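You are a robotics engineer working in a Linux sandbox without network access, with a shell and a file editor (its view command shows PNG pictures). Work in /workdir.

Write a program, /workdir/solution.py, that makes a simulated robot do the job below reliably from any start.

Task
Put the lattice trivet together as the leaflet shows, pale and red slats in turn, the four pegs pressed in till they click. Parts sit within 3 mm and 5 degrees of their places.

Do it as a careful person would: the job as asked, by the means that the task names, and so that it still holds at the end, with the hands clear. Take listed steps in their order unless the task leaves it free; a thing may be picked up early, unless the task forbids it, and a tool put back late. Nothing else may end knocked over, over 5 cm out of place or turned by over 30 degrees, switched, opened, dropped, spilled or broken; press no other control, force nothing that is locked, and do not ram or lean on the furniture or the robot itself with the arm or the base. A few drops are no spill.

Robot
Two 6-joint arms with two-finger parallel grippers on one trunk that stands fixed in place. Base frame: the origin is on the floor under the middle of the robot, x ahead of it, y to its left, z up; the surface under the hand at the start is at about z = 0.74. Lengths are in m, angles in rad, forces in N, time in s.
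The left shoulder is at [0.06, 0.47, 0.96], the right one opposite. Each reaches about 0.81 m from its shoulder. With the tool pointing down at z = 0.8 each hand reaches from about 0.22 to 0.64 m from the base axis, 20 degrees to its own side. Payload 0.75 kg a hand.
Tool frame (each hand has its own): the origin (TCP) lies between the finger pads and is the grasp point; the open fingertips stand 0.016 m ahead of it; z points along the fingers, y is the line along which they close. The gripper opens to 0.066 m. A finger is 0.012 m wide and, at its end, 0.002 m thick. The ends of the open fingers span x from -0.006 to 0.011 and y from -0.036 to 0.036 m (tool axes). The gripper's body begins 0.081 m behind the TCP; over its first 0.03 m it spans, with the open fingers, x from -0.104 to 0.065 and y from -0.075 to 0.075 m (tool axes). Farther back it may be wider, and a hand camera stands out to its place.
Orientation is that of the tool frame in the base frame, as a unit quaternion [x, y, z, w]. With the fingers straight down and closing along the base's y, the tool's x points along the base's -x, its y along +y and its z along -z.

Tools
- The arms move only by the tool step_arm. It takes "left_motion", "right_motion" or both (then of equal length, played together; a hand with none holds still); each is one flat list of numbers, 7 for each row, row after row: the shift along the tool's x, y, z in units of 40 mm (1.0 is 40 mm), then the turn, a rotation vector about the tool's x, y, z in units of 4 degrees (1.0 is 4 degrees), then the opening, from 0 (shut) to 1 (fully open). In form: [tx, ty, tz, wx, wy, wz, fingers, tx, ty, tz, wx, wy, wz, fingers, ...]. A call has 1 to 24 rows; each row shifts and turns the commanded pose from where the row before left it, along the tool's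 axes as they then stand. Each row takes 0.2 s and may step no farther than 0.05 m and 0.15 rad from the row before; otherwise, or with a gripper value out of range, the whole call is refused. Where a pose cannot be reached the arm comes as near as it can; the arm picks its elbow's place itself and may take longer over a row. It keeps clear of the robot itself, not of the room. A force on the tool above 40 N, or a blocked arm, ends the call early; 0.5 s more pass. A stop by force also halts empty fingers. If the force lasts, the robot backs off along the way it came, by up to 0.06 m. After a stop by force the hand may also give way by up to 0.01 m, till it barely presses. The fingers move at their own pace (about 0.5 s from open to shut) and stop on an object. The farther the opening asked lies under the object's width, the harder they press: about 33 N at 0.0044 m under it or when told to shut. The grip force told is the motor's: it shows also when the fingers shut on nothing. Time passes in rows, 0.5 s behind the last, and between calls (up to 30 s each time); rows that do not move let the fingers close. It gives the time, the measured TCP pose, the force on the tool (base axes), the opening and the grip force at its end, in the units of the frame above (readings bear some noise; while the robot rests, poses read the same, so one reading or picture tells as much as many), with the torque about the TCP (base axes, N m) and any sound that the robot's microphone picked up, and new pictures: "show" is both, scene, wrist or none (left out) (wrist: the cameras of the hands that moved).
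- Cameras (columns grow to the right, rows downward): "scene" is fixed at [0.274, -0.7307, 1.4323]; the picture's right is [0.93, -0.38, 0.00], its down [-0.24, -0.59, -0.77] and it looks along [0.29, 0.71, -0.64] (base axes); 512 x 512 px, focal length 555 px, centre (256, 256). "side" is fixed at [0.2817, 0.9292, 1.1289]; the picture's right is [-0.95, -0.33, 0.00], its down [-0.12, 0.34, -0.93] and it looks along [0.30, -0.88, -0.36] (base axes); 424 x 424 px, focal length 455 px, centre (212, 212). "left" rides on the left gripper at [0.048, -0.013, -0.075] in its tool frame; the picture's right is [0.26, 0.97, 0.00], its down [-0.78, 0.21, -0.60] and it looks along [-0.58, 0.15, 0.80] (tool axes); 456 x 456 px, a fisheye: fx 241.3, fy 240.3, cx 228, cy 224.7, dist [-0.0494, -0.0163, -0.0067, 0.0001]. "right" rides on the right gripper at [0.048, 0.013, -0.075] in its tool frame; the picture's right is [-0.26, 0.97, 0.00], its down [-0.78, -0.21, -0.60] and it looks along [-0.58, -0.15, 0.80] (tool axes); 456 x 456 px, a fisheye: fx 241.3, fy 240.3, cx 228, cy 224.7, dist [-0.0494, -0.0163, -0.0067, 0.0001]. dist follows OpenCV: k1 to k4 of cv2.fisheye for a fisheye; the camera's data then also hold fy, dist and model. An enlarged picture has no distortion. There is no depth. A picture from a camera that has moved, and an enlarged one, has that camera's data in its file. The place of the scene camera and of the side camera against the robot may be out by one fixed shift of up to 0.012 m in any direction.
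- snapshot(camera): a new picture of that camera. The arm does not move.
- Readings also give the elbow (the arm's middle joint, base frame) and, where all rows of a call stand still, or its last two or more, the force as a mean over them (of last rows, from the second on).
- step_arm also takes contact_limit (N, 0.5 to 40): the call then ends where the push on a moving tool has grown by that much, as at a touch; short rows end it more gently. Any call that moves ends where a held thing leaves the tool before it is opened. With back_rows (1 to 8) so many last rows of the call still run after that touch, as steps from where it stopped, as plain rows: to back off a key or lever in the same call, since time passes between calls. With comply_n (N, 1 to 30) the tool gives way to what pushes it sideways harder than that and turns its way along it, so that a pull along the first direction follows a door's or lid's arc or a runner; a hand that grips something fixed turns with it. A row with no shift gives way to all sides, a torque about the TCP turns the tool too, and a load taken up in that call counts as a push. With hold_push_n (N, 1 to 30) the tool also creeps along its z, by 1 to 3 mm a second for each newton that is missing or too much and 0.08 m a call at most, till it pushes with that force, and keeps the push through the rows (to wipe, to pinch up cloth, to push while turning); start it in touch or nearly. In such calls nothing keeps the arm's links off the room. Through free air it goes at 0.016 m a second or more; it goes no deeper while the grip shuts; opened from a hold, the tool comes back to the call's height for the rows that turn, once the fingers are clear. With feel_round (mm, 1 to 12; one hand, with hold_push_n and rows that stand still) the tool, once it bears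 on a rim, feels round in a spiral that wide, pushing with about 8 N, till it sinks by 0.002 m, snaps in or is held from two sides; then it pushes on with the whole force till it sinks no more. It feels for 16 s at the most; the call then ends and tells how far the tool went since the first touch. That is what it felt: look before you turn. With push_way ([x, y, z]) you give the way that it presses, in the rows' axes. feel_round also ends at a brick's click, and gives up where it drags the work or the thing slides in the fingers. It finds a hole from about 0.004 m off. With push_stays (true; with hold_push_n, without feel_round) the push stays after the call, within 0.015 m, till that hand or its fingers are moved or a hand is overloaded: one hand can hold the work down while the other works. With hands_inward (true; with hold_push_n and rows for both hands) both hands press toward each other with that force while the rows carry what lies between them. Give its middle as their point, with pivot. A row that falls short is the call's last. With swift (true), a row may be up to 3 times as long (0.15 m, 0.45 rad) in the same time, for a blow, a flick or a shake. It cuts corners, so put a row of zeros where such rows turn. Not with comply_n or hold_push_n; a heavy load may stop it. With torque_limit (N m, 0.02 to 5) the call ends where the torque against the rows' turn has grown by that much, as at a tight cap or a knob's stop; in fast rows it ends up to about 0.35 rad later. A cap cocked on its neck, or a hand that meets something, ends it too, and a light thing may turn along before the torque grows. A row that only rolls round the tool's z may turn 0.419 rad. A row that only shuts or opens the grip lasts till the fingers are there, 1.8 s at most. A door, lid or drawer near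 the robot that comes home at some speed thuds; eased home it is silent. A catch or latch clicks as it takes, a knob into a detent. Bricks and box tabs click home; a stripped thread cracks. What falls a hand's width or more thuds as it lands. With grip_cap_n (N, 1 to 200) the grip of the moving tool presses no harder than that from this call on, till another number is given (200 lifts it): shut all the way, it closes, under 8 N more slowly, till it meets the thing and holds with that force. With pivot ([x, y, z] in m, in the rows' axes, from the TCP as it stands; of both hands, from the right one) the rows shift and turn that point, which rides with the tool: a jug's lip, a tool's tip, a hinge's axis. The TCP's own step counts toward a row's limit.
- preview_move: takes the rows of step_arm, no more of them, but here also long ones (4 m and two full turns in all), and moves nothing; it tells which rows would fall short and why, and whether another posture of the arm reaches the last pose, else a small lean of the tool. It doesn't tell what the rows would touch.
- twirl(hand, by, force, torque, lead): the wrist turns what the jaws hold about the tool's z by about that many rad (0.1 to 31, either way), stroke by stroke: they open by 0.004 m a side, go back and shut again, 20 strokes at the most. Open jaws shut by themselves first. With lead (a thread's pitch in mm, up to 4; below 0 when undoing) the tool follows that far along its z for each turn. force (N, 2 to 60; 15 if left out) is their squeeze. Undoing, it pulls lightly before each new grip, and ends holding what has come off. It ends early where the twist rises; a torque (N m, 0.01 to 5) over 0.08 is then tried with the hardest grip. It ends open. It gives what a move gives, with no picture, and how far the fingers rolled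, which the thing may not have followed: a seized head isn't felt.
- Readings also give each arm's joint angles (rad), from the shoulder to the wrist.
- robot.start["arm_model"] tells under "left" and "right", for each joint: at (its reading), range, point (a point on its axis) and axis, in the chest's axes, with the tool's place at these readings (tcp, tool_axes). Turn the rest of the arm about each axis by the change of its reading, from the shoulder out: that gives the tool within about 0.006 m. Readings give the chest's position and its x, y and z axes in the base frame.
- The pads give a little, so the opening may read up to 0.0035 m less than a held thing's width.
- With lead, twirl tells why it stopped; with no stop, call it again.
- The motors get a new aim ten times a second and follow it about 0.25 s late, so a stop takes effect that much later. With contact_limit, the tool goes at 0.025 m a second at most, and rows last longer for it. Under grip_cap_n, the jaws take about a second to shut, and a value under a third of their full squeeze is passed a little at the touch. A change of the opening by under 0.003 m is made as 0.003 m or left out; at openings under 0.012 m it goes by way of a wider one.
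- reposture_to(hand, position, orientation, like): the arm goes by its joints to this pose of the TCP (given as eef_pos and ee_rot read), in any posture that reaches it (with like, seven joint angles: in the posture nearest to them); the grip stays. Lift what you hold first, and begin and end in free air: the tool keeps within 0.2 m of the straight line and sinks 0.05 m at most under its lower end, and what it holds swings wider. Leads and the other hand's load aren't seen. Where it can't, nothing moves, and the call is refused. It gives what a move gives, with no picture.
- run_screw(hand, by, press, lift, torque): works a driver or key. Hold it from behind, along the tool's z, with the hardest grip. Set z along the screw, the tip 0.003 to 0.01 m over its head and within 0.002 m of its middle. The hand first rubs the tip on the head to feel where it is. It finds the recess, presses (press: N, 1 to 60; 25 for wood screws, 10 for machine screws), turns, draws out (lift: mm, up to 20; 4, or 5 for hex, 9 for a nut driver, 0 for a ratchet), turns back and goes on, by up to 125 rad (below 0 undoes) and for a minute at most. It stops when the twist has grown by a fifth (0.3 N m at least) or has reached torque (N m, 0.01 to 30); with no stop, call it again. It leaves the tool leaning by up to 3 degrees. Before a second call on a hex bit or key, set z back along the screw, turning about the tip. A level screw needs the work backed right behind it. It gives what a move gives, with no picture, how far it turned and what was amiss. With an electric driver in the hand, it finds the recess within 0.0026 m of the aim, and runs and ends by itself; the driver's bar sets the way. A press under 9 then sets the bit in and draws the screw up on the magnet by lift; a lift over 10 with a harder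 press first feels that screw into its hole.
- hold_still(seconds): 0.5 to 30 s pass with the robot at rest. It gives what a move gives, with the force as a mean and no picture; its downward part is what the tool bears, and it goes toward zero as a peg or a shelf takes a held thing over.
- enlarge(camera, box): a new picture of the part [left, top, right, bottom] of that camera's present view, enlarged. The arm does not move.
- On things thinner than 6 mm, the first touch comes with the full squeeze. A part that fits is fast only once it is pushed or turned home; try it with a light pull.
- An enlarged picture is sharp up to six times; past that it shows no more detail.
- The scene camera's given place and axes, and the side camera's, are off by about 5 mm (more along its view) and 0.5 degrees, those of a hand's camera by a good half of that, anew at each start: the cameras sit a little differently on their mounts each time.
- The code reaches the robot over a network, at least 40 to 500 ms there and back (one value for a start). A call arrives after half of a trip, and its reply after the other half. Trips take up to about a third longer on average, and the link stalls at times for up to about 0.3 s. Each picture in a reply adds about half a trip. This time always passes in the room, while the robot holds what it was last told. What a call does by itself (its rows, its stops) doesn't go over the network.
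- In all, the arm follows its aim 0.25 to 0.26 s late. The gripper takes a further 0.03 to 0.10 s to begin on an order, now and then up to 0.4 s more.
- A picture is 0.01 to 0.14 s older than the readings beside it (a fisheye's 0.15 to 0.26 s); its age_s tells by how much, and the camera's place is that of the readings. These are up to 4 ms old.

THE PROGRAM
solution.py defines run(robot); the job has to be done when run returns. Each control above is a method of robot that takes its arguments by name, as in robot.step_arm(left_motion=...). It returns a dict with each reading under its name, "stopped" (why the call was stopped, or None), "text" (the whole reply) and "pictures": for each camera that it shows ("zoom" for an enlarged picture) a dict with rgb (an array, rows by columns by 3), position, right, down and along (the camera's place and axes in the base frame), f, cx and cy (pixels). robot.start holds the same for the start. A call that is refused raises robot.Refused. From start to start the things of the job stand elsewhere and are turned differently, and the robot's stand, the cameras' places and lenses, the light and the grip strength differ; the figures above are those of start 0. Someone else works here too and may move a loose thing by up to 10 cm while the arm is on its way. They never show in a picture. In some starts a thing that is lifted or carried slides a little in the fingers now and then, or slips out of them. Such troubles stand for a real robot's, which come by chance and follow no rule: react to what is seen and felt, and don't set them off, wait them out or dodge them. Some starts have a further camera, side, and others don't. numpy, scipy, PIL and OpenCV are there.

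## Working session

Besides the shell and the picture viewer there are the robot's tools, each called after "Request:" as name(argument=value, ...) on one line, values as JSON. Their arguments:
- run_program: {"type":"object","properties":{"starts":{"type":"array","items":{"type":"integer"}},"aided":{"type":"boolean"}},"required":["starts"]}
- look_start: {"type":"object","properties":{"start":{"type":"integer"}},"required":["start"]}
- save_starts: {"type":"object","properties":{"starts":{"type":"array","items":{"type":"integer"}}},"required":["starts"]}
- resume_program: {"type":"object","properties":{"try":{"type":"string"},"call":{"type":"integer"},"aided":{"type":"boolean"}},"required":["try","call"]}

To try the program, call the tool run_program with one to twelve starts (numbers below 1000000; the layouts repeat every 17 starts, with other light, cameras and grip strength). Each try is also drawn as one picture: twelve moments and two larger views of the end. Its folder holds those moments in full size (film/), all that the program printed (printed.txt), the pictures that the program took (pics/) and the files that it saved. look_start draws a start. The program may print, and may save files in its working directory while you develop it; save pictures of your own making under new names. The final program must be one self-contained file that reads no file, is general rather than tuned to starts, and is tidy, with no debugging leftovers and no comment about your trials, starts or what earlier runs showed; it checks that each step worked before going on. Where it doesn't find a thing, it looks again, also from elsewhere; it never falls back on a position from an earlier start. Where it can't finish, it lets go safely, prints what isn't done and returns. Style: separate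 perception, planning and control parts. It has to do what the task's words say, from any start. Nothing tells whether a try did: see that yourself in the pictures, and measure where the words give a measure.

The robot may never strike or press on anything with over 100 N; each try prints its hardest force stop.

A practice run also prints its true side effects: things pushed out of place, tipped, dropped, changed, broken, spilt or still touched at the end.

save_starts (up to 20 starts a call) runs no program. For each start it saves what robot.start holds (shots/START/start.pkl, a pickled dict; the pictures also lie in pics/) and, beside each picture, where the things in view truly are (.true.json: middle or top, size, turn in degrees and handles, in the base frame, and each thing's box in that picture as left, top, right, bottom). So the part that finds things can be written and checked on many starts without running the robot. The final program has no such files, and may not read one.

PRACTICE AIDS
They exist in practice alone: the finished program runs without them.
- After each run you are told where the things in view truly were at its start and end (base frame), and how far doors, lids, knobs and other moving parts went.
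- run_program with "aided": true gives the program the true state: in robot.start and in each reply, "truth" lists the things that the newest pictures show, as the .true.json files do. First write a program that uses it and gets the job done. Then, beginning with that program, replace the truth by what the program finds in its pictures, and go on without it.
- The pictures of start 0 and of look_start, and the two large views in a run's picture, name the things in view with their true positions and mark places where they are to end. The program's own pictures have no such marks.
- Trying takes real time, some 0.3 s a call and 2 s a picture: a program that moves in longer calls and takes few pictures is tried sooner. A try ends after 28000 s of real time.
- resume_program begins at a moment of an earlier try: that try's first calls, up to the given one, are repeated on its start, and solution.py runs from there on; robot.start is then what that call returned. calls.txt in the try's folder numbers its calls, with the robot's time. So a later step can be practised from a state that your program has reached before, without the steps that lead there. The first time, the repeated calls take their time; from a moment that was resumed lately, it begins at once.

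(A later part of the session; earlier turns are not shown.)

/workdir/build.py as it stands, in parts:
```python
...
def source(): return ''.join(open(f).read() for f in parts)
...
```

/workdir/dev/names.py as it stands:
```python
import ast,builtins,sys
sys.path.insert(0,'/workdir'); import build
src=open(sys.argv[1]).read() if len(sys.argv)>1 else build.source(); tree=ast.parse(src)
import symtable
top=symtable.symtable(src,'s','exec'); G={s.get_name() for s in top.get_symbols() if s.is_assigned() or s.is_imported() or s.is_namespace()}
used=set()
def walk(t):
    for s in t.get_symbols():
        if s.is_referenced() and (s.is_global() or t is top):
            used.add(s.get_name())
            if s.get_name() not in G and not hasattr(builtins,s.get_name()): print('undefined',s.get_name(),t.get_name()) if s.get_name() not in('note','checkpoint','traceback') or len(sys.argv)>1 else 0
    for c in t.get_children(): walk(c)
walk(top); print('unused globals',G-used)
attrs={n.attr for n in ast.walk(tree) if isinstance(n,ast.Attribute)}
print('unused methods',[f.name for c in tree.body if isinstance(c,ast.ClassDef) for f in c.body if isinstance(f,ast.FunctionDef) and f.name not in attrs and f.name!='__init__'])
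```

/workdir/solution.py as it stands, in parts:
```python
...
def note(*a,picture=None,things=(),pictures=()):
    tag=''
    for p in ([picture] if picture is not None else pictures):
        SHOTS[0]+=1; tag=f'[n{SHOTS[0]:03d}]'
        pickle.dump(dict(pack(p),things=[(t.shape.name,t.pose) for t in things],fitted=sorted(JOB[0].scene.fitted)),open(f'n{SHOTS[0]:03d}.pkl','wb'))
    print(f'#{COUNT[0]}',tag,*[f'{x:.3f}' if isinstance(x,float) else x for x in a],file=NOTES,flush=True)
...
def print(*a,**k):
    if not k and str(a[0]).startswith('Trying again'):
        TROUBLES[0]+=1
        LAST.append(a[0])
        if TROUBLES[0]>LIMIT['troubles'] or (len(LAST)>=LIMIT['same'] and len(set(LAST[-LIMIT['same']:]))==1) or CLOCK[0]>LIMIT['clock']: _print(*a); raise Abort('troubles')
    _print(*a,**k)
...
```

```bash
cd /workdir; cat src/p6_skills.py
```

```text
# =============================================================================
# Control: moving about and looking
# =============================================================================

class Observer:
    """Moves both arms about freely, and keeps the scene up to date with their cameras."""

    def __init__(self, robot):
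        self.link, self.scene = Link(robot), Scene()
        self.arms = [Arm(self.link, side) for side in ("left", "right")]
        self.random = np.random.default_rng(0)
        self.sightings, self.stay = [], 0

    def other(self, arm):
        return self.arms[arm is self.arms[0]]

    def nearest_first(self, spot):
        return sorted(self.arms, key=lambda arm: (bool(arm.load), norm(arm.kinematics.shoulder - spot)))

    def travel(self, arm, joints):
        things = self.scene.things() + self.other(arm).bulk
        arm.reset_trim()
        if not arm.follow(plan_route(arm, joints, things), pace=0.03 if arm.load else 0.045):
            raise Trouble(f"the {arm.side} arm was stopped on its way: {self.link.reply['stopped']}")

    def rest(self, arm):
        if np.abs(arm.joints - rest_posture(arm)).max() > 0.1:
            self.travel(arm, rest_posture(arm))

    def hover(self, arm, tool):
        """Takes the tool to a pose in free air, with the other arm out of the way."""
        self.rest(self.other(arm))
        self.travel(arm, arm.kinematics.joints(tool))
        arm.reposture(arm.command)

    def view(self, arm, points, distance, side=Z):
        """A picture of the points in a list, which is empty where the arm can't take one."""
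        joints = plan_view(arm, points, self.scene.things(), distance, side)
        if joints is None:
            return []
        self.hover(arm, arm.kinematics.tool(joints))
        return [arm.picture(calibrated=arm.table_colour is not None)]

    def two_views(self, points, distance, slant=0.55):
        """Pictures of the points from either side of the nearest free arm, or else of the other one."""
        pictures = []
        for arm in self.nearest_first(points.mean(0)):
            home = np.angle(as_complex(arm.kinematics.shoulder - points.mean(0)))
            for bearing in () if pictures else home + np.array([-1, 1]) * self.random.uniform(0.7, 1.3):
                pictures += self.view(arm, points, distance, view_side(bearing, slant))
        return pictures

    def watch(self, helper, lookouts, points):
        """Enlarged pictures of points from each of an arm's postures, beginning with the nearest."""
        pictures = []
        for joints in sorted(lookouts, key=lambda joints: norm(joints - helper.joints)):
            if np.abs(joints - helper.joints).max() > 0.05:
                self.travel(helper, joints)
            pictures.append(helper.close_up(points))
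        return pictures

    def looks_for_frame(self):
        """Pictures of where the frame was, and then of all over the table, each taken when it is asked for."""
        spots = [[x, y, TABLE] for y in (0, 0.2, -0.2, 0.4, -0.4) for x in (0.5, 0.36)]
        for spot in np.array(([self.scene.frame.position] * 2 if self.scene.frame else []) + spots):
            side = view_side(self.random.uniform(0, 2 * np.pi), 0.2)
            yield from self.view(self.nearest_first(spot)[0], square(spot, 0.17), 0.3, side)

    def locate_frame(self, pictures=()):
        """Finds the frame in one of these pictures, or else in new ones."""
        scene = self.scene
        for picture in itertools.chain(pictures, self.looks_for_frame()):
            frame = find_frame(picture, yaw_of(scene.frame.pose) if scene.frame else 0, scene.fitted)
            note('locate', frame and (frame.position * 1000, yaw_of(frame.pose) / DEG, frame.match), picture=picture, things=[frame] if frame else [])
            if frame:
                scene.frame = Thing(FRAME, frame.pose)
                return
        raise Trouble("the frame is not in sight")

    def calibrate(self, views):
        """Looks at the empty frame from many sides, till both arms' kinematics agree about it."""
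        scene = self.scene
        for _ in range(4):
            pictures = {arm: [] for arm in self.arms}
            for arm, distance in itertools.product(self.arms, np.resize([0.25, 0.17, 0.2, 0.28], views)):
                side = view_side(2.4 * len(self.sightings) + self.random.uniform(-0.3, 0.3), 0.5)
                for picture in self.view(arm, apply(scene.frame.pose, FRAME.edges[::12, :3]), distance, side):
                    pictures[arm].append(picture)
                    frame = find_frame(picture, yaw_of(scene.frame.pose), ())
                    if frame:
                        scene.frame.pose = frame.pose
                        self.sightings.append(Sighting(picture, frame, self.stay))
            for arm in self.arms:
                if arm.table_colour is None and len(pictures[arm]) > 2:
                    arm.mount = locate_camera(arm, pictures[arm])
            if self.sightings:
                scene.frame.pose, trust = calibrate(self.arms, self.sightings)
                self.stay = self.sightings[-1].stay
                note('calibrated', (trust * 10).astype(int), [s.stay for s in self.sightings], scene.frame.position * 1000, yaw_of(scene.frame.pose) / DEG)
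                if min(trust @ [seen.arm is arm for seen in self.sightings] for arm in self.arms) > 3.3:
                    for arm in self.arms:
                        if arm.table_colour is None:
                            arm.table_colour = table_colour(pictures[arm], scene.frame)
                    return
            self.locate_frame()
        raise Trouble("the hand cameras do not agree about the frame")

    def overview(self, spread):
        """Pictures of the whole table; spread varies where they are taken from."""
        pictures = []
        for arm in self.arms:
            for x, y in ((0.30, 0.14), (0.46, 0.14), (0.66, 0.16), (0.70, 0.40), (0.56, 0.32), (0.42, 0.42)):
                spot = np.array([x, -arm.kinematics.sign * y, TABLE]) + spread * self.random.uniform(-0.04, 0.04, 3) * [1, 1, 0]
                side = view_side(self.random.uniform(0, 2 * np.pi), 0.3 * spread)
                pictures += self.view(arm, square(spot, 0.12), 0.28 - 0.04 * spread, side)
        return pictures

    def survey(self, shapes=KINDS):
        """Looks over the table for the missing parts of these shapes; for all parts where the boards are new or moved."""
        scene = self.scene
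        pictures = self.overview(0 if scene.table is None else 1)
        note('survey', pictures=pictures)
        if scene.table is None:
            scene.table, scene.fixtures = find_fixtures(pictures)
        elif follow_boards(pictures, scene):
            note('boards moved', [thing.position * 1000 for thing in scene.fixtures[:3]])
            scene.loose, shapes = [], KINDS
        self.locate_frame(best_views(pictures, scene.frame.points, 2))
        found, hunches = find_parts(pictures, scene, shapes)
        scene.loose += found
        note('found', [(f.shape.name[:3], *(f.position * 1000).astype(int).tolist(), int(np.arccos(f.pose[2, 2]) / DEG), round(float(merit(f)), 2)) for f in scene.loose])
        for shape in shapes:
            for hunch in [hunch for hunch in hunches if hunch.shape is shape][:scene.missing(shape) + 1]:
                if scene.missing(shape) and credit(hunch, scene) > 0.15 and distinct([hunch], scene.parts()):
                    self.search(hunch.position, 0.045, shape)

    def search(self, spot, radius, shape):
        """Looks at a place from two sides, and finds the loose parts of a shape there anew; gives the pictures."""
        scene, spot = self.scene, np.r_[spot[:2], TABLE + 0.02]
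        reach = radius + shape.size[0] / 2
        pictures = self.two_views(square(spot, 0.7 * reach), min(0.11 + 0.8 * reach, 0.28))
        scene.loose = [part for part in scene.loose
                       if part.shape is not shape or norm((part.position - spot)[:2]) > 0.6 * radius]
        found = find_parts(pictures, scene, [shape], norm(map_points(spot[2]) - spot) < reach + 0.015)[0]
        for picture in pictures:
            note('search', spot * 1000, radius, [(f.shape.name, (f.position * 1000).round(), int(np.arccos(f.pose[2, 2]) / DEG), round(float(f.score), 2), round(float(f.match), 2)) for f in found], picture=picture, things=found)
        for part in found:
            part.inspected = radius < 0.07
        scene.loose += found
        return pictures

    def check_load(self, arm):
        """Measures how the part sits in the fingers; gives the picture."""
        picture = arm.picture()
        seen = fit_held([picture], arm.held)
        note('load', seen.match, seen.seen, twist_of(inverse(arm.tool) @ seen.pose @ inverse(arm.load.pose)) * 1000, arm.gap, picture=picture, things=[seen])
        if seen.shape is PEG:
            close_up = arm.close_up(seen.points)
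            seen = fit_held_closely(close_up, [arm.held, seen])
            note('closely', seen.match, seen.seen, twist_of(inverse(arm.tool) @ seen.pose @ inverse(arm.load.pose)) * 1000, picture=close_up, things=[seen])
        if seen.match > 0.4:
            arm.load.pose = inverse(arm.tool) @ seen.pose
        return picture

    def sight_load(self, arm, lookouts):
        """Measures the frame's place, and the held bar against it, with both hands' cameras."""
        scene, bar = self.scene, arm.held
        region = np.vstack([bar.points, square(np.r_[bar.position[:2], TABLE + 0.01], 0.06)])
        pictures = [arm.picture()] + self.watch(self.other(arm), lookouts, region)
        for picture in pictures:
            trivet = track_trivet(picture, scene.frame.pose, scene.fitted, arm.bulk)
            note('  trivet', picture.arm.side, trivet.match, trivet.seen, twist_of(inverse(scene.frame.pose) @ trivet.pose) * 1000)
            if trivet.match > FAIR_MATCH and picture.arm is arm:
                scene.frame.pose = trivet.pose
            elif trivet.match > FAIR_MATCH:
                picture.align(trivet, scene.frame.pose)
        seen = fit_held(pictures, bar, arm.bulk[:2] + [scene.trivet])
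        for picture in pictures:
            note('sight', seen.match, seen.seen, twist_of(inverse(arm.tool) @ seen.pose @ inverse(arm.load.pose)) * 1000, picture=picture, things=[Thing(seen.shape, inverse(picture.offset) @ seen.pose)])
        if seen.match > 0.35:
            arm.load.pose = inverse(arm.tool) @ seen.pose

    def hover_at_frame(self, arm, tool):
        """Hovers at a pose in the frame's frame, and measures from there the load and the frame's place."""
        scene = self.scene
        for first in (True, False):
            before = scene.frame.pose
            self.hover(arm, before @ tool)
            picture = self.check_load(arm) if arm.load else arm.picture()
            seen = track_trivet(picture, before, scene.fitted, [arm.held] if arm.load else [])
            note('frame', seen.match, seen.seen, twist_of(inverse(before) @ seen.pose) * 1000, picture=picture, things=[seen])
            if seen.match > FAIR_MATCH:
                scene.frame.pose = seen.pose
                break
            if first:
                self.locate_frame()
                if norm(twist_of(inverse(before) @ scene.frame.pose) * [0, 0, 0.15, 1, 1, 0]) > 0.02:
                    raise Trouble("the frame has been moved")

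    def views_of_trivet(self, points, distance, slant, doubtful=None):
        """Two pictures of points, brought into line with the trivet; that is taken without a doubtful step's part."""
        scene, steps = self.scene, [step for step in self.scene.fitted if step != doubtful]
        pictures = self.two_views(points, distance, slant)
        for picture in pictures:
            trivet = track_trivet(picture, scene.frame.pose, steps, [] if doubtful is None else [scene.placed(doubtful)])
            note('align', trivet.match, trivet.seen, twist_of(inverse(scene.frame.pose) @ trivet.pose) * 1000)
            if trivet.match > FAIR_MATCH:
                picture.align(trivet, scene.frame.pose)
        return pictures

    def judge_seat(self, pictures, step):
        """What pictures show in a fitted step's place; the scene takes it as inspected if it lies well."""
        scene, (shape, place) = self.scene, STEPS[step]
        where = scene.frame.pose @ place
        around = scene.things(fitted=False) + [scene.placed(other) for other in scene.fitted if other != step]
        seen = fit_seated(pictures, shape, where, around)
        for picture in pictures[-2:]:
            note('seat', step, seen.match, seen.seen, twist_of(inverse(where) @ seen.pose) * 1000, picture=picture, things=[seen])
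        if is_seated(seen, where):
            scene.fitted[step].pose = inverse(scene.frame.pose) @ seen.pose
        scene.fitted[step].inspected = is_seated(seen, where)
        return seen

    def look_at_seat(self, step):
        """Looks closely at a fitted step's place, twice if its part seems amiss; gives what is seen there."""
        shape, pictures = STEPS[step][0], []
        for slant in (0.9, 0.7) if shape is PEG else (0.55, 0.7):
            pictures += self.views_of_trivet(self.scene.placed(step).points, 0.1 + 0.45 * shape.size[0], slant, step)
            seen = self.judge_seat(pictures, step)
            if self.scene.fitted[step].inspected:
                break
        return seen

    def review(self, steps):
        """Looks at the whole trivet; parts of these steps that seem amiss no longer count as inspected."""
        pictures = self.views_of_trivet(apply(self.scene.frame.pose, FRAME.edges[::12, :3]), 0.21, 0.5)
        for step in steps:
            self.judge_seat(pictures, step)


# =============================================================================
# Control: the hands' skills
# =============================================================================

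HOVER = 0.045
TOUCH = 14


class Worker(Observer):
    """What the hands can do with the parts; each skill checks its outcome and updates the scene."""

    def close_on(self, arm, tool, span, things):
        """Goes in along the fingers, as far open as there is room for, and grips."""
        plays = np.array([PICK_PLAY, 0.004, 0.005, 0.007, 0.009])
        room = [hand_clearance(tool, span + 2 * play, things, enough=0.002, floor=-np.inf) for play in plays]
        arm.opening = min((span + 2 * plays[room > room[0] - 0.0003].max()) / FULL_OPENING, 1)
        arm.line(tool @ shift(-0.030 * Z))
        if arm.ease(tool @ shift(-0.018 * Z)) < 0.008:
            arm.line(tool, SLOW, contact_limit=TOUCH)
        note('close_on', twist_of(inverse(tool) @ arm.tool) * 1000, self.link.reply['stopped'])
        if norm(arm.tool[:3, 3] - tool[:3, 3]) < 0.005:
            arm.grip(0)
            note('gap', arm.gap)
            if EMPTY_GAP < arm.gap < span + 0.005:
                return
        self.let_go(arm, span)
        raise Trouble("the fingers missed their hold")

    def let_go(self, arm, width):
        """Opens a little, draws back along the fingers, and opens fully."""
        arm.load = None
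        arm.grip(width + 2 * RELEASE_PLAY + 0.002)
        arm.line(arm.tool @ shift(-0.025 * Z))
        arm.opening = 1.0
        arm.line(shift(0.015 * Z) @ arm.tool @ shift(-0.025 * Z), still=2)

    def pick(self, pick):
        arm, part = pick.arm, pick.part
        self.hover(arm, shift(0.015 * Z) @ pick.tool @ shift(-HOVER * Z))
        things = self.scene.things(without=part)
        picture = arm.picture()
        seen = fit_resting(picture, part, things)
        note('pick', part.shape.name, seen.score, seen.match, seen.seen, twist_of(inverse(part.pose) @ seen.pose) * 1000, picture=picture, things=[seen])
        if merit(seen) < 0.22:
            raise Trouble(f"the {part.shape.name} is not where it was")
        if isinstance(part.shape, NotchedBar):
            turned = fit_resting(picture, Thing(part.shape, seen.pose @ spin(X, np.pi)), things)
            note('turned', merit(seen), merit(turned))
            if merit(turned) > merit(seen) + 0.03:
                raise Trouble(f"the {part.shape.name} lies the other way up")
        part.pose = seen.pose
        if hand_clearance(pick.tool[None], pick.span + 2 * PICK_PLAY, things, floor=-np.inf)[0] < -0.003:
            raise Trouble(f"there is no room for the fingers at the {part.shape.name}")
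        self.close_on(arm, pick.tool, pick.span, things + [part])
        self.scene.loose.remove(part)
        arm.load = pick.load
        arm.line(shift(0.05 * Z) @ arm.tool)
        self.check_load(arm)

    def set_down(self, arm):
        """Lays the load on a free spot; gives it as it should lie there."""
        tool = plan_set_down(arm, self.scene)
        self.hover(arm, shift(0.04 * Z) @ tool)
        arm.line(shift(0.012 * Z) @ tool)
        arm.line(tool, SLOW, contact_limit=8)
        self.scene.loose.append(arm.held)
        self.let_go(arm, arm.gap)
        return self.scene.loose[-1]

    def hand_over(self, giver, steps):
        """Passes the load to the other hand, and gives that hand's arm."""
        taker, shape = self.other(giver), giver.load.shape
        onward = fitting_costs(self.arms, self.scene, steps)
        cost, give, take, width = plan_handover(giver, taker, giver.load, giver.gap, self.scene, onward)
        note('handover', cost, width)
        if give is None:
            raise Trouble(f"no way to hand the {shape.name} over")
        self.hover(giver, give)
        self.check_load(giver)
        self.travel(taker, taker.kinematics.joints(giver.held.pose @ take @ shift(-0.06 * Z)))
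        taker.reposture(taker.command)
        picture, hand = taker.picture(), Thing(hand_for(giver.gap), giver.tool)
        seen = fit_edges([picture], giver.held, 12, (0.02,) * 3 + (0.003,) * 3, [hand])
        note('offer', seen.score, seen.match, seen.seen, twist_of(inverse(giver.held.pose) @ seen.pose) * 1000, picture=picture, things=[seen])
        self.close_on(taker, (seen if seen.match > 0.4 else giver.held).pose @ take, width, [hand])
        taker.load = Thing(shape, inverse(take))
        self.let_go(giver, giver.gap)
        self.rest(giver)
        self.check_load(taker)
        return taker

    def proudness(self, arm, place):
        """How far the higher end of the held bar stands over a place in the frame."""
        misfit = apply(inverse(self.scene.frame.pose), arm.held.points) - apply(place, arm.load.shape.points)
        note('down', misfit[:, 2].min() * 1000, misfit[:, 2].max() * 1000, misfit.mean(0) * 1000)
        return misfit[:, 2].max()

    def work_down(self, arm, entry):
        """Lowers the held bar as far as it goes, shaking it where it hangs."""
        arm.ease(entry.above(7))
        arm.settle(entry.above(0))
        height = lowest = entry.height(arm.tool)
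        stalls = 0
        while height > 2.5 and stalls < (4 if height > 5 else 2):
            tools = entry.shake(height, 1 + 1.5 * stalls) if stalls else entry.descent(height)
            arm.follow(arm.kinematics.joints(tools), SLOW, push=5 * bool(stalls))
            height = entry.height(arm.tool)
            note('stage', stalls, height, twist_of(inverse(entry.basis) @ arm.tool @ inverse(entry.grasp)) * 1000, arm.force)
            stalls, lowest = (0, height) if height < lowest - 2.5 else (stalls + 1, lowest)

    def enter_bar(self, arm, step, place):
        """Works the held runner or slat into a place in the frame; tells whether it got there."""
        frame = self.scene.frame
        lookouts = plan_lookouts(self.other(arm), arm, (frame.pose @ place)[:3, 3] + 0.02 * Z, self.scene.things())
        self.sight_load(arm, lookouts)
        for _ in range(2):
            self.work_down(arm, Entry(arm, frame.pose @ place))
            self.sight_load(arm, lookouts)
            if self.proudness(arm, place) < (0.010 if arm.load.shape is RUNNER else 0.005):
                return True
            arm.line(Entry(arm, frame.pose @ place).above(10), 2 * SLOW)
            self.sight_load(arm, lookouts)
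        return False

    def lay_end_bar(self, arm, step, place):
        """Lays the held end bar on a place of the frame; tells whether it got there."""
        tool = self.scene.frame.pose @ place @ inverse(arm.load.pose)
        arm.line(shift(0.024 * Z) @ tool)
        for height in (0.011, 0.004):
            arm.ease(shift(height * Z) @ tool)
        arm.line(tool, SLOW)
        note('stage', 0, (arm.tool - tool)[2, 3] * 1000, (arm.tool - tool)[:3, 3] * 1000, arm.force)
        self.check_load(arm)
        return self.proudness(arm, place) < 0.007

    def aim_peg(self, arm, lookouts, hole):
        """Brings the held peg plumb over a hole by sight; gives the peg's pose against the hole, or None."""
        peg, grasp = None, arm.load.pose
        arm.ease(plan_upright(arm.tool, arm.held.pose, hole + 0.014 * Z))
        for _ in range(4):
            arm.settle(plan_upright(arm.tool, arm.tool @ grasp, hole + 0.006 * Z))
            points = np.vstack([arm.held.points, square(hole, 0.012)])
            close_ups = [arm.close_up(points)] + self.watch(self.other(arm), lookouts, points)
            peg = find_peg_over_hole(close_ups, arm.held, hole, arm.bulk[0])
            if peg is None:
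                break
            grasp = inverse(arm.tool) @ peg
            note('aim', (tip_of(peg) - hole) * 1000, peg[:2, 2] / DEG, (tip_of(peg) - tip_of(arm.held.pose)) * 1000)
            if norm((tip_of(peg) - hole)[:2]) < 0.002 and norm(peg[:2, 2]) < 3 * DEG:
                break
        return peg

    def probe(self, arm, tool):
        """Sets the held peg down over a tool pose, and stirs it; yields how high it stands after each."""
        arm.ease(shift(0.011 * Z) @ tool)
        arm.line(shift(0.0065 * Z) @ tool, SLOW)
        arm.bear_down(tool, 6)
        yield (arm.tool - tool)[2, 3]
        circle = np.vstack([turn(np.outer(np.arange(7) * 60 * DEG, Z)) @ X * 0.0017, 0 * X])
        arm.follow(arm.kinematics.joints(shift(circle + (arm.tool - tool)[2, 3] * Z) @ tool), SLOW, push=6)
        yield (arm.tool - tool)[2, 3]

    def feel_for_hole(self, arm, rest, offsets):
        """Tries the peg, which stands in the end bar, at spots around a tool pose; tells whether it sank in."""
        heights = []
        for offset in offsets:
            for height in self.probe(arm, shift(offset) @ rest):
                note('probe', (arm.tool - rest)[:3, 3] * 1000, offset * 1000, arm.force)
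                if 0 < height < max(0.0038, np.median(heights or 0) - 0.002):
                    return True
                heights.append(height)
            if heights[-1] <= 0:
                break
            arm.line(shift((0.011 - heights[-1]) * Z) @ arm.tool, 2 * SLOW)
        arm.ease(shift(0.011 * Z) @ rest)
        return False

    def enter_peg(self, arm, step, place):
        """Lowers the held peg through the end bar into the frame's hole; tells whether it got there."""
        hole = self.scene.hole_for(step)
        self.scene.fitted[BAR_OF[step]].inspected = False
        lookouts = plan_lookouts(self.other(arm), arm, hole + 0.004 * Z, self.scene.things())
        for _ in range(3):
            peg = self.aim_peg(arm, lookouts, hole)
            if peg is None:
                break
            upright = plan_upright(arm.tool, peg, np.zeros(3))
            arm.settle(shift(hole + 0.003 * Z) @ upright)
            arm.line(shift(hole - 0.006 * Z) @ upright, SLOW)
            note('bar', ((arm.tool - upright)[:3, 3] - hole) * 1000, arm.force)
            if arm.tool[2, 3] - upright[2, 3] < hole[2] - 0.003:
                rest = shift(tip_of(self.scene.frame.pose @ place)) @ upright
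                return self.feel_for_hole(arm, rest, plan_probes(self.scene, step))
            arm.line(shift(0.02 * Z) @ arm.tool, 2 * SLOW)
            self.check_load(arm)
        return False

    def fit(self, arm, steps):
        """Sets the load into the place of one of these steps, and gives that step."""
        scene, shape = self.scene, arm.load.shape
        enter = {PEG: self.enter_peg, END_BAR: self.lay_end_bar}.get(shape, self.enter_bar)
        for _ in range(3):
            cost, step, place = plan_fitting(arm, scene, steps)
            note('fit', shape.name, step, cost, arm.side, np.arccos(-(place @ inverse(arm.load.pose))[2, 2].clip(-1, 1)) / DEG)
            if not np.isfinite(cost):
                break
            if shape is PEG and not scene.fitted[BAR_OF[step]].inspected:
                self.look_at_seat(BAR_OF[step])
            place = inverse(scene.frame.pose) @ place
            aside = -0.04 * np.sign(place[0, 3]) * X * (shape is END_BAR)
            self.hover_at_frame(arm, shift(HOVER * Z + aside) @ place @ inverse(arm.load.pose))
            if enter(arm, step, place):
                self.release(arm)
                scene.fitted[step] = Thing(*STEPS[step])
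                return step
            arm.line(shift(0.03 * Z) @ arm.tool, 2 * SLOW)
            self.check_load(arm)
        raise Trouble(f"the {shape.name} does not go into its place")

    def release(self, arm):
        """Lets go of a fitted part; a runner, which went in tilted, is helped to drop."""
        width = arm.gap
        if arm.load.shape is RUNNER:
            arm.load = None
            arm.grip(0.016)
            arm.follow(arm.kinematics.joints(arm.tool @ shift(np.outer([4, -4, 0], Y) * MM)), SLOW)
        self.let_go(arm, width)

    def press(self, step):
        """Pushes a peg down with the shut fingertips; tells whether it clicked, and how proud they stayed."""
        arm, press = plan_press(self.arms, self.scene, step)
        self.hover_at_frame(arm, shift(0.055 * Z) @ press)
        tool, arm.opening = self.scene.frame.pose @ press, 0.0
        note('press', arm.side, np.arccos(-tool[2, 2].clip(-1, 1)) / DEG)
        arm.line(shift(0.028 * Z) @ tool, still=3)
        arm.ease(shift(0.017 * Z) @ tool)
        arm.line(tool, SLOW, contact_limit=6)
        note('touch', (arm.tool - tool)[:3, 3] * 1000, arm.force)
        clicked = self.link.heard("snap")
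        for force in range(6, 42, 3):
            done = arm.bear_down(tool, force)
            note('push', force, twist_of(inverse(tool) @ arm.tool)[:3] * 1000, (arm.tool - tool)[:3, 3] * 1000, arm.force)
            clicked, proud = clicked or self.link.heard("snap"), arm.tool[2, 3] - tool[2, 3]
            if clicked or not done or arm.force[2] > 33 or proud < -0.005:
                break
        if clicked:
            arm.bear_down(tool, min(force, 20))
        self.lift_off(arm, tool)
        return clicked, proud

    def slide(self, arm, tools):
        """Presses on a loose part with the shut fingertips at the first of these poses, and takes it through the others."""
        self.hover(arm, shift(0.045 * Z) @ tools[0])
        arm.opening = 0.0
        arm.line(shift(0.02 * Z) @ tools[0], still=3)
        arm.ease(shift(0.005 * Z) @ tools[0])
        for _ in range(2):
            arm.bear_down(tools[0], 6)
            note('slide', (arm.tool - tools[0])[:3, 3] * 1000, arm.force)
        arm.follow(arm.kinematics.joints(shift((arm.tool - tools[0])[2, 3] * Z) @ tools[1:]), SLOW, push=6)
        note('slid', (arm.tool - tools[-1])[:3, 3] * 1000, arm.force)
        self.lift_off(arm, tools[-1])

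    def lift_off(self, arm, tool):
        """Raises the shut fingertips from a pose, and opens them."""
        arm.reset_trim()
        arm.line(shift(0.03 * Z) @ tool)
        arm.opening = 1.0
        arm.line(shift(0.055 * Z) @ tool, still=2)

    def drag(self, arm, tools):
        """Grips the frame's wall at the first of these poses and pulls it through the others."""
        scene, before = self.scene, self.scene.frame.pose
        self.hover_at_frame(arm, inverse(before) @ shift(0.015 * Z) @ tools[0] @ shift(-HOVER * Z))
        tools = scene.frame.pose @ inverse(before) @ tools
        self.close_on(arm, tools[0], 0.010, scene.things(without=scene.frame))
        grasp = inverse(scene.frame.pose) @ arm.tool
        arm.follow(arm.kinematics.joints(tools[1:]), pace=0.012)
        note('drag', twist_of(inverse(tools[-1]) @ arm.tool) * 1000, arm.force, self.link.reply['stopped'])
        scene.frame.pose = arm.tool @ inverse(grasp)
        self.stay += 1
        self.let_go(arm, 0.016)
        self.locate_frame()
```

```bash
cd /workdir; cat src/p7_job.py; cat build.py; cat dev/harness.py; cat dev/lib.py; cat dev/ed.py
```

```text
# =============================================================================
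# The job
# =============================================================================

SETBACKS = (Trouble, ValueError, LookupError, cv2.error)
MOST_TRIES = 12


class Job:
    """Works through the leaflet, and sorts out what goes wrong on the way.

    The doubt is a part that has to be looked for if the step in hand should fail.
    """

    def __init__(self, robot):
        self.worker = Worker(robot)
        self.scene, self.arms = self.worker.scene, self.worker.arms
        self.pressed, self.failed_picks, self.doubt, self.reviewed = set(), [], None, False

    def open_steps(self, steps=range(len(STEPS))):
        return [step for step in steps
                if step not in self.scene.fitted or (STEPS[step][0] is PEG and step not in self.pressed)]

    def get_ready(self):
        """Calibrates the arms on the empty frame, and finds what lies on the table."""
        for arm in self.arms:
            arm.reposture(rest_posture(arm))
        self.worker.locate_frame()
        self.worker.calibrate(views=5)
        for _ in range(2):
            if any(map(self.scene.missing, KINDS)):
                self.worker.survey()

    def bring_frame_near(self):
        """Drags the frame to where the arms can do the open steps best."""
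        scene, stay = self.scene, self.worker.stay
        for _ in range(5):
            room = room_map(scene.table, [TRUNK] + scene.fixtures + scene.loose)
            plans = plan_drags(self.arms, scene.frame.pose, [STEPS[step] for step in self.open_steps()], room)
            strokes = (plan_stroke(self.arms, strokes[0], scene) if strokes else () for _, strokes in plans)
            stroke = next(stroke for stroke in strokes if stroke is not None)
            note('drags', plans[0][0], len(plans[0][1]), bool(stroke))
            if not stroke:
                break
            self.worker.drag(*stroke)
        if self.worker.stay > stay and not scene.fitted:
            self.worker.calibrate(views=3)

    def choose_pick(self, steps):
        """The best pick for these steps, of a part that is known well enough."""
        scene, shape = self.scene, STEPS[steps[0]][0]
        if not any(part.shape is shape for part in scene.loose):
            self.worker.survey([shape])
        for _ in range(6):
            parts = [part for part in scene.loose if part.shape is shape]
            if not parts:
                raise Trouble(f"no {shape.name} is in sight")
            pick = plan_pick(self.arms, scene, steps, self.failed_picks)
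            part, cost = (pick.part, pick.cost) if pick else (min(parts, key=lambda part: part.inspected), np.inf)
            if not part.inspected and (shape is PEG or cost > TIGHT_COST):
                self.worker.search(part.position, 0.045, shape)
            elif cost < TIGHT_COST or not self.dislodge(part, cost):
                break
        if not pick or pick.part not in scene.loose:
            raise Trouble(f"the {shape.name} can't be gripped where it lies")
        return pick

    def dislodge(self, part, cost):
        """Slides a part that is hard to grip where it lies, and finds it again; tells whether there was a way."""
        part.inspected, slide = False, plan_slide(self.arms, self.scene, part, cost)
        if slide:
            arm, tools = slide
            note('SLIDE', part.shape.name, arm.side, part.position * 1000, (tools[-1] - tools[0])[:3, 3] * 1000)
            self.doubt = part
            self.worker.slide(arm, tools)
            part.pose = shift((tools[-1] - tools[0])[:3, 3] / 2) @ part.pose
            self.recover()
        return bool(slide)

    def confirm(self, step):
        """Counts a step's part as fitted only if it is seen to lie in its place."""
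        scene, self.doubt = self.scene, self.scene.placed(step)
        seen = self.worker.look_at_seat(step)
        if not scene.fitted[step].inspected and not scene.peg_in(step):
            del scene.fitted[step]
            self.pressed.discard(step)
            if seen.match > 0.62:
                scene.loose.append(seen)
                self.doubt = None
            raise Trouble(f"the {seen.shape.name} does not lie in its place")
        scene.fitted[step].inspected, self.doubt = True, None

    def fit_one(self, steps):
        """Takes a part to the place of one of these steps."""
        worker, pick = self.worker, self.choose_pick(steps)
        arm, self.doubt = pick.arm, pick.part
        note('PICK', pick.part.shape.name, arm.side, pick.part.position * 1000, pick.cost, pick.width, pick.span, np.arccos(-pick.tool[2, 2].clip(-1, 1)) / DEG, pick.load.position * 1000)
        self.failed_picks.append(pick.tool)
        worker.pick(pick)
        for _ in range(3):
            if not np.isfinite(plan_fitting(arm, self.scene, steps)[0]):
                arm = worker.hand_over(arm, steps)
        worker.fit(arm, steps)
        self.failed_picks.pop()
        self.doubt = None

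    def press_home(self, step):
        """Presses a standing peg till it clicks; one that won't go down counts as loose again."""
        scene = self.scene
        for _ in range(2):
            clicked, proud = self.worker.press(step)
            if clicked or proud < 0.005:
                self.pressed.add(step)
                scene.fitted[step].inspected = clicked
                return
        self.doubt = Thing(PEG, shift((proud - 0.0015) * Z) @ scene.placed(step).pose)
        del scene.fitted[step]
        scene.loose.append(self.doubt)
        raise Trouble("the peg does not click in")

    def free_hands(self):
        """Sets down what the hands hold; notes where a part may lie that is no longer known."""
        for arm in self.arms:
            if arm.load and arm.gap < EMPTY_GAP:
                self.doubt, arm.load = arm.held, None
            if arm.load:
                self.doubt = self.worker.set_down(arm)
            if arm.opening < 1:
                self.worker.let_go(arm, arm.gap)

    def recover(self):
        """Gets the hands free, and looks for the part in doubt: close by, then farther around."""
        self.free_hands()
        if self.doubt:
            scene, shape, spot, self.doubt = self.scene, self.doubt.shape, self.doubt.position, None
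            pictures = self.worker.search(spot, 0.05, shape)
            near = [board for board in scene.fixtures[:2] if distance_from(board, spot) < 0.08]
            note('boards', [board_match(pictures, board) for board in near])
            if any(board_match(pictures, board) < FAIR_MATCH for board in near):
                self.worker.survey([shape])
            if scene.missing(shape):
                self.worker.search(spot, 0.14, shape)

    def unchecked(self):
        """The fitted steps that have not been looked at since they were done or touched."""
        return [step for step, part in self.scene.fitted.items() if not part.inspected]

    def advance(self):
        """Does the next thing: presses a standing peg, checks what was done last, fits a part, or takes a last look."""
        standing = [step for step in self.open_steps() if step in self.scene.fitted]
        if standing:
            self.press_home(standing[0])
        elif self.unchecked():
            self.confirm(self.unchecked()[0])
        elif self.open_steps():
            self.reviewed = False
            self.fit_one(self.next_steps())
        else:
            self.worker.review(GROUPS[1] + GROUPS[2])
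            self.reviewed = True

    def next_steps(self):
        return next(filter(None, map(self.open_steps, GROUPS)), [])

    def start_over(self):
        """Forgets where the parts for the next steps lie, and looks for them all over the table."""
        for shape in {STEPS[step][0] for step in self.next_steps()}:
            self.scene.loose = [part for part in self.scene.loose if part.shape is not shape]
            self.worker.survey([shape])

    def assemble(self):
        failures, troubled = collections.Counter(), True
        while self.open_steps() or self.unchecked() or not self.reviewed:
            stage = len(self.open_steps())
            try:
                if troubled:
                    self.recover()
                    if failures[stage] % 4 == 3:
                        self.start_over()
                    self.bring_frame_near()
                troubled = False
                checkpoint(self, self.next_steps())
                self.advance()
            except SETBACKS as trouble:
                note('TROUBLE', trouble, '' if isinstance(trouble, Trouble) else traceback.format_exc())
                troubled, failures[stage] = True, failures[stage] + 1
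                if failures[stage] == MOST_TRIES:
                    raise
                print(f"Trying again: {trouble}.")

    def finish(self):
        self.free_hands()
        for arm in self.arms:
            self.worker.rest(arm)


def persist(action, tries=3):
    """Runs an action, again after a setback; tells whether it got through."""
    for _ in range(tries):
        try:
            action()
            return True
        except SETBACKS as trouble:
            note('TROUBLE', trouble, '' if isinstance(trouble, Trouble) else traceback.format_exc())
            print(f"Setback: {trouble}.")
    return False


def run(robot):
    job = Job(robot)
    if persist(job.get_ready):
        persist(job.assemble, tries=1)
    persist(job.finish)
    left = [STEPS[step][0].name for step in job.open_steps() + job.unchecked()]
    print("Not done: " + ", ".join(left) + "." if left else "The trivet is put together.")
import sys,glob
parts=sorted(glob.glob('/workdir/src/p*.py'))
def source(): return ''.join(open(f).read() for f in parts)
if __name__=='__main__':
    s=source()
    for f in sys.argv[1:]: s+='\n\n'+open(f).read()
    open('/workdir/solution.py','w').write(s.rstrip('\n')+'\n')
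import pickle,sys,time,os,traceback,io
np.set_printoptions(precision=1,suppress=True,linewidth=250)
TEXTS=open('texts.txt','a'); NOTES=open('notes.txt','a'); COUNT=[0]; SHOTS=[0]; CLOCK=[0]
def draw(p,things,scale=1,around=()):
    im=cv2.resize(p.rgb,None,fx=scale,fy=scale,interpolation=cv2.INTER_CUBIC).copy()
    for t in things:
        e=EdgeSamples(p,t.shape,t.pose,around)
        for (u,v),pol in zip(e.pixels*scale,e.polarity): im[max(0,int(v-.5)):int(v+1.5),max(0,int(u-.5)):int(u+1.5)]=(0,160,255) if pol else (0,255,0)
    return im
def pack(p): return dict(side=p.arm.side,joints=p.joints,data=dict(p.data,rgb=cv2.imencode('.png',p.rgb)[1]),kin=p.arm.kinematics.__dict__,mount=p.arm.mount,gap=p.arm.gap,colour=p.arm.table_colour)
def note(*a,picture=None,things=(),pictures=()):
    tag=''
    for p in ([picture] if picture is not None else pictures):
        SHOTS[0]+=1; tag=f'[n{SHOTS[0]:03d}]'
        pickle.dump(dict(pack(p),things=[(t.shape.name,t.pose) for t in things],fitted=sorted(JOB[0].scene.fitted)),open(f'n{SHOTS[0]:03d}.pkl','wb'))
    print(f'#{COUNT[0]}',tag,*[f'{x:.3f}' if isinstance(x,float) else x for x in a],file=NOTES,flush=True)
_call=Link.call
def _counted(self,control,**kw):
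    try: r=_call(self,control,**kw)
    finally: COUNT[0]+=1
    CLOCK[0]=r['clock']
    extra=[l for l in r['text'].split('\n') if not l.startswith(('left','right','chest','clock','taken')) and 'stops so far' not in l and 'times; it has an f' not in l and l.strip()]
    if extra: note('   reply',[l.replace('; the commanded pose now lies on the row\'s line, as far along as the tool got','').replace('the force on the tool changed by as much as was asked','touch') for l in extra])
    if not COUNT[0]%50: print(list(r),r['text'],file=TEXTS,flush=True)
    return r
Link.call=_counted
SHAPES={s.name:s for s in (FRAME,RUNNER,PALE_SLAT,RED_SLAT,END_BAR,PEG,BOARD,HOLDER,LEAFLET)}
JOB=[None]
class Saver(pickle.Pickler):
    def persistent_id(s,o):
        if isinstance(o,Shape) and SHAPES.get(o.name) is o: return ('shape',o.name)
        if isinstance(o,Link): return ('link',)
        if isinstance(o,type) and globals().get(o.__name__) is o and o.__module__ in(__name__,'<run_path>'): return ('class',o.__name__)
    def reducer_override(s,o):
        if type(o).__name__ in('Job','Worker','Scene','Arm','Thing','Kinematics','Lens','Sighting','Shape'): return object.__new__,(type(o),),o.__dict__
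        return NotImplemented
LIMIT={'troubles':12,'clock':3800,'same':5}; TROUBLES=[0]; LAST=[]
class Abort(Exception): pass
_print=print
def print(*a,**k):
    if not k and str(a[0]).startswith('Trying again'):
        TROUBLES[0]+=1
        LAST.append(a[0])
        if TROUBLES[0]>LIMIT['troubles'] or (len(LAST)>=LIMIT['same'] and len(set(LAST[-LIMIT['same']:]))==1) or CLOCK[0]>LIMIT['clock']: _print(*a); raise Abort('troubles')
    _print(*a,**k)
_run0=run
def run(robot):
    try: _run0(robot)
    except Abort as e: _print('ABORT',e)
    _print(f'clock {CLOCK[0]:.0f} calls {COUNT[0]} cpu {time.process_time():.0f}')
def checkpoint(job,name):
    if CLOCK[0]>LIMIT['clock']: raise Abort('clock')
    with open(f'cp_{COUNT[0]}.pkl','wb') as f: Saver(f).dump((job,COUNT[0],SHOTS[0],{k:v for k,v in job.worker.link.reply.items() if k!='pictures'}))
    note('== checkpoint',name,f'clock {CLOCK[0]:.0f} cpu {time.process_time():.0f}')
def restore(robot,path):
    link=Link(robot)
    class Loader(pickle.Unpickler):
        def persistent_load(s,k): return SHAPES[k[1]] if k[0]=='shape' else link if k[0]=='link' else globals()[k[1]]
    job,COUNT[0],SHOTS[0],reply=Loader(open(path,'rb')).load(); link.reply={**reply,**link.reply}; JOB[0]=job; return job
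_init=Job.__init__
def _remember(self,robot): _init(self,robot); JOB[0]=self
Job.__init__=_remember
def resume_from(path):
    def init(self,robot):
        _init(self,robot) if 'left' in robot.start.get('pictures',{}) and 'right' in robot.start['pictures'] else None
        self.__dict__.update(restore(robot,'/workdir/runs/'+path).__dict__); JOB[0]=self
        for a in self.arms: a.reset_trim(); a.aim=a.joints
    Job.__init__=init; Job.get_ready=lambda self:None
import sys,pickle,glob,time; sys.path.insert(0,'/workdir')
import build
def note(*a,**k):
    if VERBOSE[0]: print(*a)
VERBOSE=[True]
open('/tmp/SRC.py','w').write(build.source()); exec(compile(build.source(),'/tmp/SRC.py','exec'))
from PIL import Image
np.set_printoptions(precision=2,suppress=True,linewidth=200)
def mont(ims,nc,out='pics/m.png',scale=1):
    ims=[np.dstack([i]*3) if i.ndim==2 else i for i in ims]
    h=max(i.shape[0] for i in ims); w=max(i.shape[1] for i in ims)
    W=np.zeros((h*((len(ims)+nc-1)//nc),w*nc,3),np.uint8)
    for k,i in enumerate(ims): W[k//nc*h:k//nc*h+i.shape[0],k%nc*w:k%nc*w+i.shape[1]]=np.clip(i,0,255)
    if scale!=1: W=cv2.resize(W,None,fx=scale,fy=scale,interpolation=cv2.INTER_AREA if scale<1 else cv2.INTER_CUBIC)
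    Image.fromarray(W).save('/workdir/'+out)
S10=[0,2,3,4,6,7,9,13,15,16]
def d10(s): return pickle.load(open(f'/workdir/runs/010_start{s}/log.pkl','rb'))
class FakeRobot: pass
def fake_arms(s):
    R=FakeRobot(); R.start=pickle.load(open(f'/workdir/shots/{s}/start.pkl','rb'))
    return {k:Arm(Link(R),k) for k in('left','right')}
def pic_of(arms,d,cal=True):
    a=arms[d['side']]; a.link.reply=d['r']; return Picture(a,d['pic'],cal)
def draw(p,things,scale=1,around=(),im=None):
    im=cv2.resize(p.rgb if im is None else im,None,fx=scale,fy=scale,interpolation=cv2.INTER_CUBIC).copy()
    for t in things:
        e=EdgeSamples(p,t.shape,t.pose,around)
        for (u,v),pol in zip(e.pixels*scale,e.polarity): im[max(0,int(v-.5)):int(v+1.5),max(0,int(u-.5)):int(u+1.5)]=(0,0,255) if pol else (0,200,0)
    return im
def align(where,ref):
    return where@spin(Z,np.pi) if where[:3,0]@ref[:3,0]<0 else where
def cal10(s,D=None,verbose=False,only=None):
    D=D or d10(s); arms=fake_arms(s); F=pickle.load(open('/workdir/dev/frames10.pkl','rb'))[s]; S=[]; ref=None
    for k,a in arms.items(): a.mount=locate_camera(a,[pic_of(arms,d,False) for d in D['log'] if d['side']==k][:9])
    for k,side,q,T,info,sc,seen in F:
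        if only and not only(k,side): continue
        p=pic_of(arms,D['log'][k],False); w=p.pose@T
        if norm(w[:2,3]-[.5,0])>.2: continue
        if ref is None: ref=w
        if w[:3,0]@ref[:3,0]<0:
            w=w@spin(Z,np.pi); A=np.diag([-1,-1,1,-1,-1,1.]); info=A@info@A
        f=Thing(FRAME,w); f.information=info
        S.append(Sighting(p,f,int(s==3 and np.linalg.norm(w[:2,3]-[.517,-.034])<.045)))
    t=time.time(); places,mis=calibrate(list(arms.values()),S)
    if verbose:
        tf=[t for t in D['truth'] if 'frame' in t['name']][0]
        print(s,round(time.time()-t,2),'frame err',(places[0][:2,3]-tf['centre'][:2])*1000,round(wrap(yaw_of(places[0])-tf['yaw']*DEG,np.pi)/DEG,1),'mis',np.round(mis).astype(int))
        for a in arms.values(): print('   ',np.r_[a.kinematics.offsets,twist_of(inverse(a.nominal.base)@a.kinematics.base),twist_of(inverse(a.nominal.hand)@a.kinematics.hand)].__mul__(1000).round(1))
        E=np.array([twist_of(inverse(places[x.stay])@x.pose) for x,m in zip(S,mis) if m<6]); print('    rms',E.std(0)*1000)
    return D,arms,places,S
SH={'long dark runner':RUNNER,'pale slat':PALE_SLAT,'red slat':RED_SLAT,'end bar':END_BAR,'brass peg':PEG}
def true_things(truth,only_flat=True):
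    out=[]
    for t in truth:
        if t['name'] in SH and (not only_flat or (t['tilt']==0 and t['name']!='brass peg')):
            x=Thing(SH[t['name']],flat_pose(*t['centre'],t['yaw']*DEG+(np.pi/2 if t['name']=='end bar' else 0))); x.tilt=t['tilt']; out.append(x)
    return out
def load_cal(s):
    arms=fake_arms(s); c,places=pickle.load(open('/workdir/dev/cal10.pkl','rb'))[s]
    for k,a in arms.items(): a.kinematics.__dict__; a.kinematics=Kinematics(k); a.kinematics.__dict__.update(c[k][0]); a.mount=c[k][1]
    return d10(s),arms,places
exec(open('/workdir/dev/truth.py').read())
import json
def shot_truth(s):
    th={}
    for f in glob.glob(f'/workdir/shots/{s}/pics/*.true.json'):
        for t in json.load(open(f))['things']: th[(t['name'],tuple(t['centre']))]=t
    return list(th.values())
def top_view(sc,extra=(),scale=1):
    im=np.dstack([sc.table*60]*3).astype(np.uint8).copy()
    col={'dark':(150,90,60),'pale':(255,255,200),'red':(255,0,0),'brass':(255,220,0),'grey':(100,200,255),'wood':(120,120,120),'cloth':(200,0,200)}
    for t in sc.things()+list(extra):
        c=(t.points[:,1::-1]-MAP_CORNER[::-1])/MAP_CELL
        cv2.polylines(im,[cv2.convexHull(np.round(c).astype(np.int32))],True,col[t.shape.material])
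    return im[::-1,::-1][30:370,70:630].copy()
SHAPES={s.name:s for s in (FRAME,RUNNER,PALE_SLAT,RED_SLAT,END_BAR,PEG,BOARD,HOLDER,LEAFLET)}
class FakeArm:
    def __init__(s,d):
        s.side,s.joints,s.mount,s.gap=d['side'],d['joints'],d['mount'],d['gap']; s.kinematics=Kinematics(s.side); s.kinematics.__dict__.update(d['kin']); s.tool=s.kinematics.tool(s.joints); s.lens=Lens(d['data'])
def unpack(d):
    if d['data']['rgb'].ndim<3: d['data']['rgb']=cv2.imdecode(d['data']['rgb'],1)
    a=FakeArm(d); a.table_colour=d.get('colour'); return Picture(a,d['data'])
def checkpoint(*a): pass
def load_cp(path):
    R=FakeRobot(); R.start={}; link=Link(R)
    class Loader(pickle.Unpickler):
        def persistent_load(s,k): return SHAPES[k[1]] if k[0]=='shape' else link if k[0]=='link' else globals()[k[1]]
    job,_,_,link.reply=Loader(open('/workdir/runs/'+path,'rb')).load(); return job
def noted(run,n):
    d=pickle.load(open(glob.glob(f'/workdir/runs/{run}/n{n:03d}.pkl')[0],'rb'))
    return unpack(d),[Thing(SHAPES.get(k) or assembly(tuple(d.get('fitted',()))),w) for k,w in d['things']]
def moves(run):
    out=[]
    with open(glob.glob(f'/workdir/runs/{run}/moves.pkl')[0],'rb') as f:
        try:
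            while True: out.append(pickle.load(f))
        except EOFError: return out

def wrap(angle, period=2 * np.pi): return (angle + period / 2) % period - period / 2
def sub(p,*pairs):
    p='/workdir/'+p; s=open(p).read()
    for a,b in pairs:
        if isinstance(a,tuple):
            i=s.index(a[0]); j=s.index(a[1],i) if a[1] else len(s); s=s[:i]+b+s[j:]
        else:
            assert a in s,a; s=s.replace(a,b)
    open(p,'w').write(s)
```

```bash
cd /workdir; cp -r src /tmp/src_1440; cat > final.py <<'EOF'
"""Writes the tidy program: the sources without their note and checkpoint statements."""
import ast,sys,build
def strip(s):
    while True:
        tree=ast.parse(s); drop=set()
        def is_note(n): return isinstance(n,ast.Expr) and isinstance(n.value,ast.Call) and getattr(n.value.func,'id','') in('note','checkpoint')
        def dead(n): return is_note(n) or (isinstance(n,(ast.For,ast.If)) and not n.orelse and all(dead(b) for b in n.body))
        for n in ast.walk(tree):
            if isinstance(n,ast.stmt) and dead(n): drop|=set(range(n.lineno-1,n.end_lineno))
        if not drop: return s
        s=''.join(l for i,l in enumerate(s.splitlines(True)) if i not in drop)
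if __name__=='__main__':
    out=sys.argv[1] if sys.argv[1:] else '/workdir/solution.py'
    s=strip(build.source()).rstrip('\n')+'\n'
    assert 'note(' not in s and 'traceback' not in s and 'checkpoint' not in s
    compile(s,out,'exec'); open(out,'w').write(s); print(out,len(s.splitlines()),'lines; longest',max(map(len,s.splitlines())))
EOF
python3 final.py /tmp/final.py; python3 dev/names.py /tmp/final.py; awk 'length>120' /tmp/final.py | wc -l; free -m; grep -c . runs/044_start20/notes.txt; grep -n "TROUBLE\|PICK\|SLIDE\|checkpoint" runs/044_start20/notes.txt | tail -50 | cut -c1-200
```

```text
/tmp/final.py 2845 lines; longest 128
unused globals {'run'}
unused methods []
26
               total        used        free      shared  buff/cache   available
Mem:            3984         412        3448          13         365        3572
Swap:              0           0           0
741
295:#467  == checkpoint [8, 9] clock 1064 cpu 134
296:#467  PICK end bar left [548.8 334.1 754.4] 0.278 0.028 0.028 0.695 [ 2.5 -0.  12.5]
310:#487  == checkpoint [9] clock 1107 cpu 136
315:#493  == checkpoint [9] clock 1115 cpu 138
316:#493  PICK end bar right [ 705.3 -333.3  754.3] 0.741 0.028 0.028 30.400 [21.2 -0.  25.6]
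330:#517  == checkpoint [10, 11, 12, 13] clock 1174 cpu 140
335:#523  == checkpoint [10, 11, 12, 13] clock 1182 cpu 142
340:#537  PICK peg left [369.  380.1 750. ] 0.261 0.018 0.018 1.983 [ 2.5 -0.   9. ]
375:#586  == checkpoint [10, 11, 12, 13] clock 1320 cpu 155
386:#600  == checkpoint [10, 11, 13] clock 1350 cpu 156
391:#606  == checkpoint [10, 11, 13] clock 1360 cpu 158
392:#606  PICK peg left [644.2 433.  750.5] 0.955 0.018 0.018 15.596 [ 2.5 -0.  11. ]
440:#668  == checkpoint [10, 11, 13] clock 1489 cpu 166
457:#688  == checkpoint [11, 13] clock 1529 cpu 167
462:#695  == checkpoint [11, 13] clock 1543 cpu 170
465:#701  PICK peg left [521.5 391.  783.6] 0.915 0.018 0.018 4.332 [ 2.5 -0.  13. ]
491:#735  == checkpoint [11, 13] clock 1632 cpu 175
524:#775  TROUBLE the peg does not click in 
531:#787  == checkpoint [11, 13] clock 1731 cpu 183
536:#793  == checkpoint [11, 13] clock 1745 cpu 185
541:#807  TROUBLE no peg is in sight 
543:#807  == checkpoint [11, 13] clock 1783 cpu 192
549:#852  PICK peg left [727.7 393.1 750.4] 2.414 0.018 0.018 36.980 [ 2.5 -0.  13. ]
608:#908  == checkpoint [11, 13] clock 1993 cpu 212
621:#924  == checkpoint [13] clock 2027 cpu 214
626:#930  == checkpoint [13] clock 2038 cpu 216
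631:#937  == checkpoint [13] clock 2058 cpu 218
637:#981  TROUBLE no peg is in sight 
639:#981  == checkpoint [13] clock 2140 cpu 233
647:#1034  TROUBLE no peg is in sight 
649:#1034  == checkpoint [13] clock 2254 cpu 255
655:#1080  TROUBLE no peg is in sight 
661:#1118  == checkpoint [13] clock 2426 cpu 311
664:#1125  PICK peg right [ 705.1 -618.8  751.2] 4.844 0.018 0.044 41.886 [ 2.5 -0.   9. ]
672:#1138  TROUBLE the peg has left the right hand 
677:#1149  == checkpoint [13] clock 2529 cpu 322
678:#1149  SLIDE peg left [532.9  10.  745.2] [16. 62.  0.]
690:#1179  TROUBLE no peg is in sight 
692:#1179  == checkpoint [13] clock 2625 cpu 350
698:#1224  TROUBLE no peg is in sight 
700:#1224  == checkpoint [13] clock 2729 cpu 377
708:#1274  TROUBLE no peg is in sight 
714:#1312  == checkpoint [13] clock 2896 cpu 427
717:#1318  TROUBLE no peg is in sight 
719:#1318  == checkpoint [13] clock 2935 cpu 431
725:#1363  PICK peg left [265.5  92.3 781.4] 0.303 0.008 0.008 2.979 [ 0.4 -0.  28.9]
730:#1373  TROUBLE the fingers missed their hold 
735:#1379  == checkpoint [13] clock 3077 cpu 476
736:#1379  PICK peg left [266.1  91.7 781.1] 0.301 0.008 0.008 0.214 [ 6.7 -0.  28.6]
741:#1389  TROUBLE the fingers missed their hold 
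```

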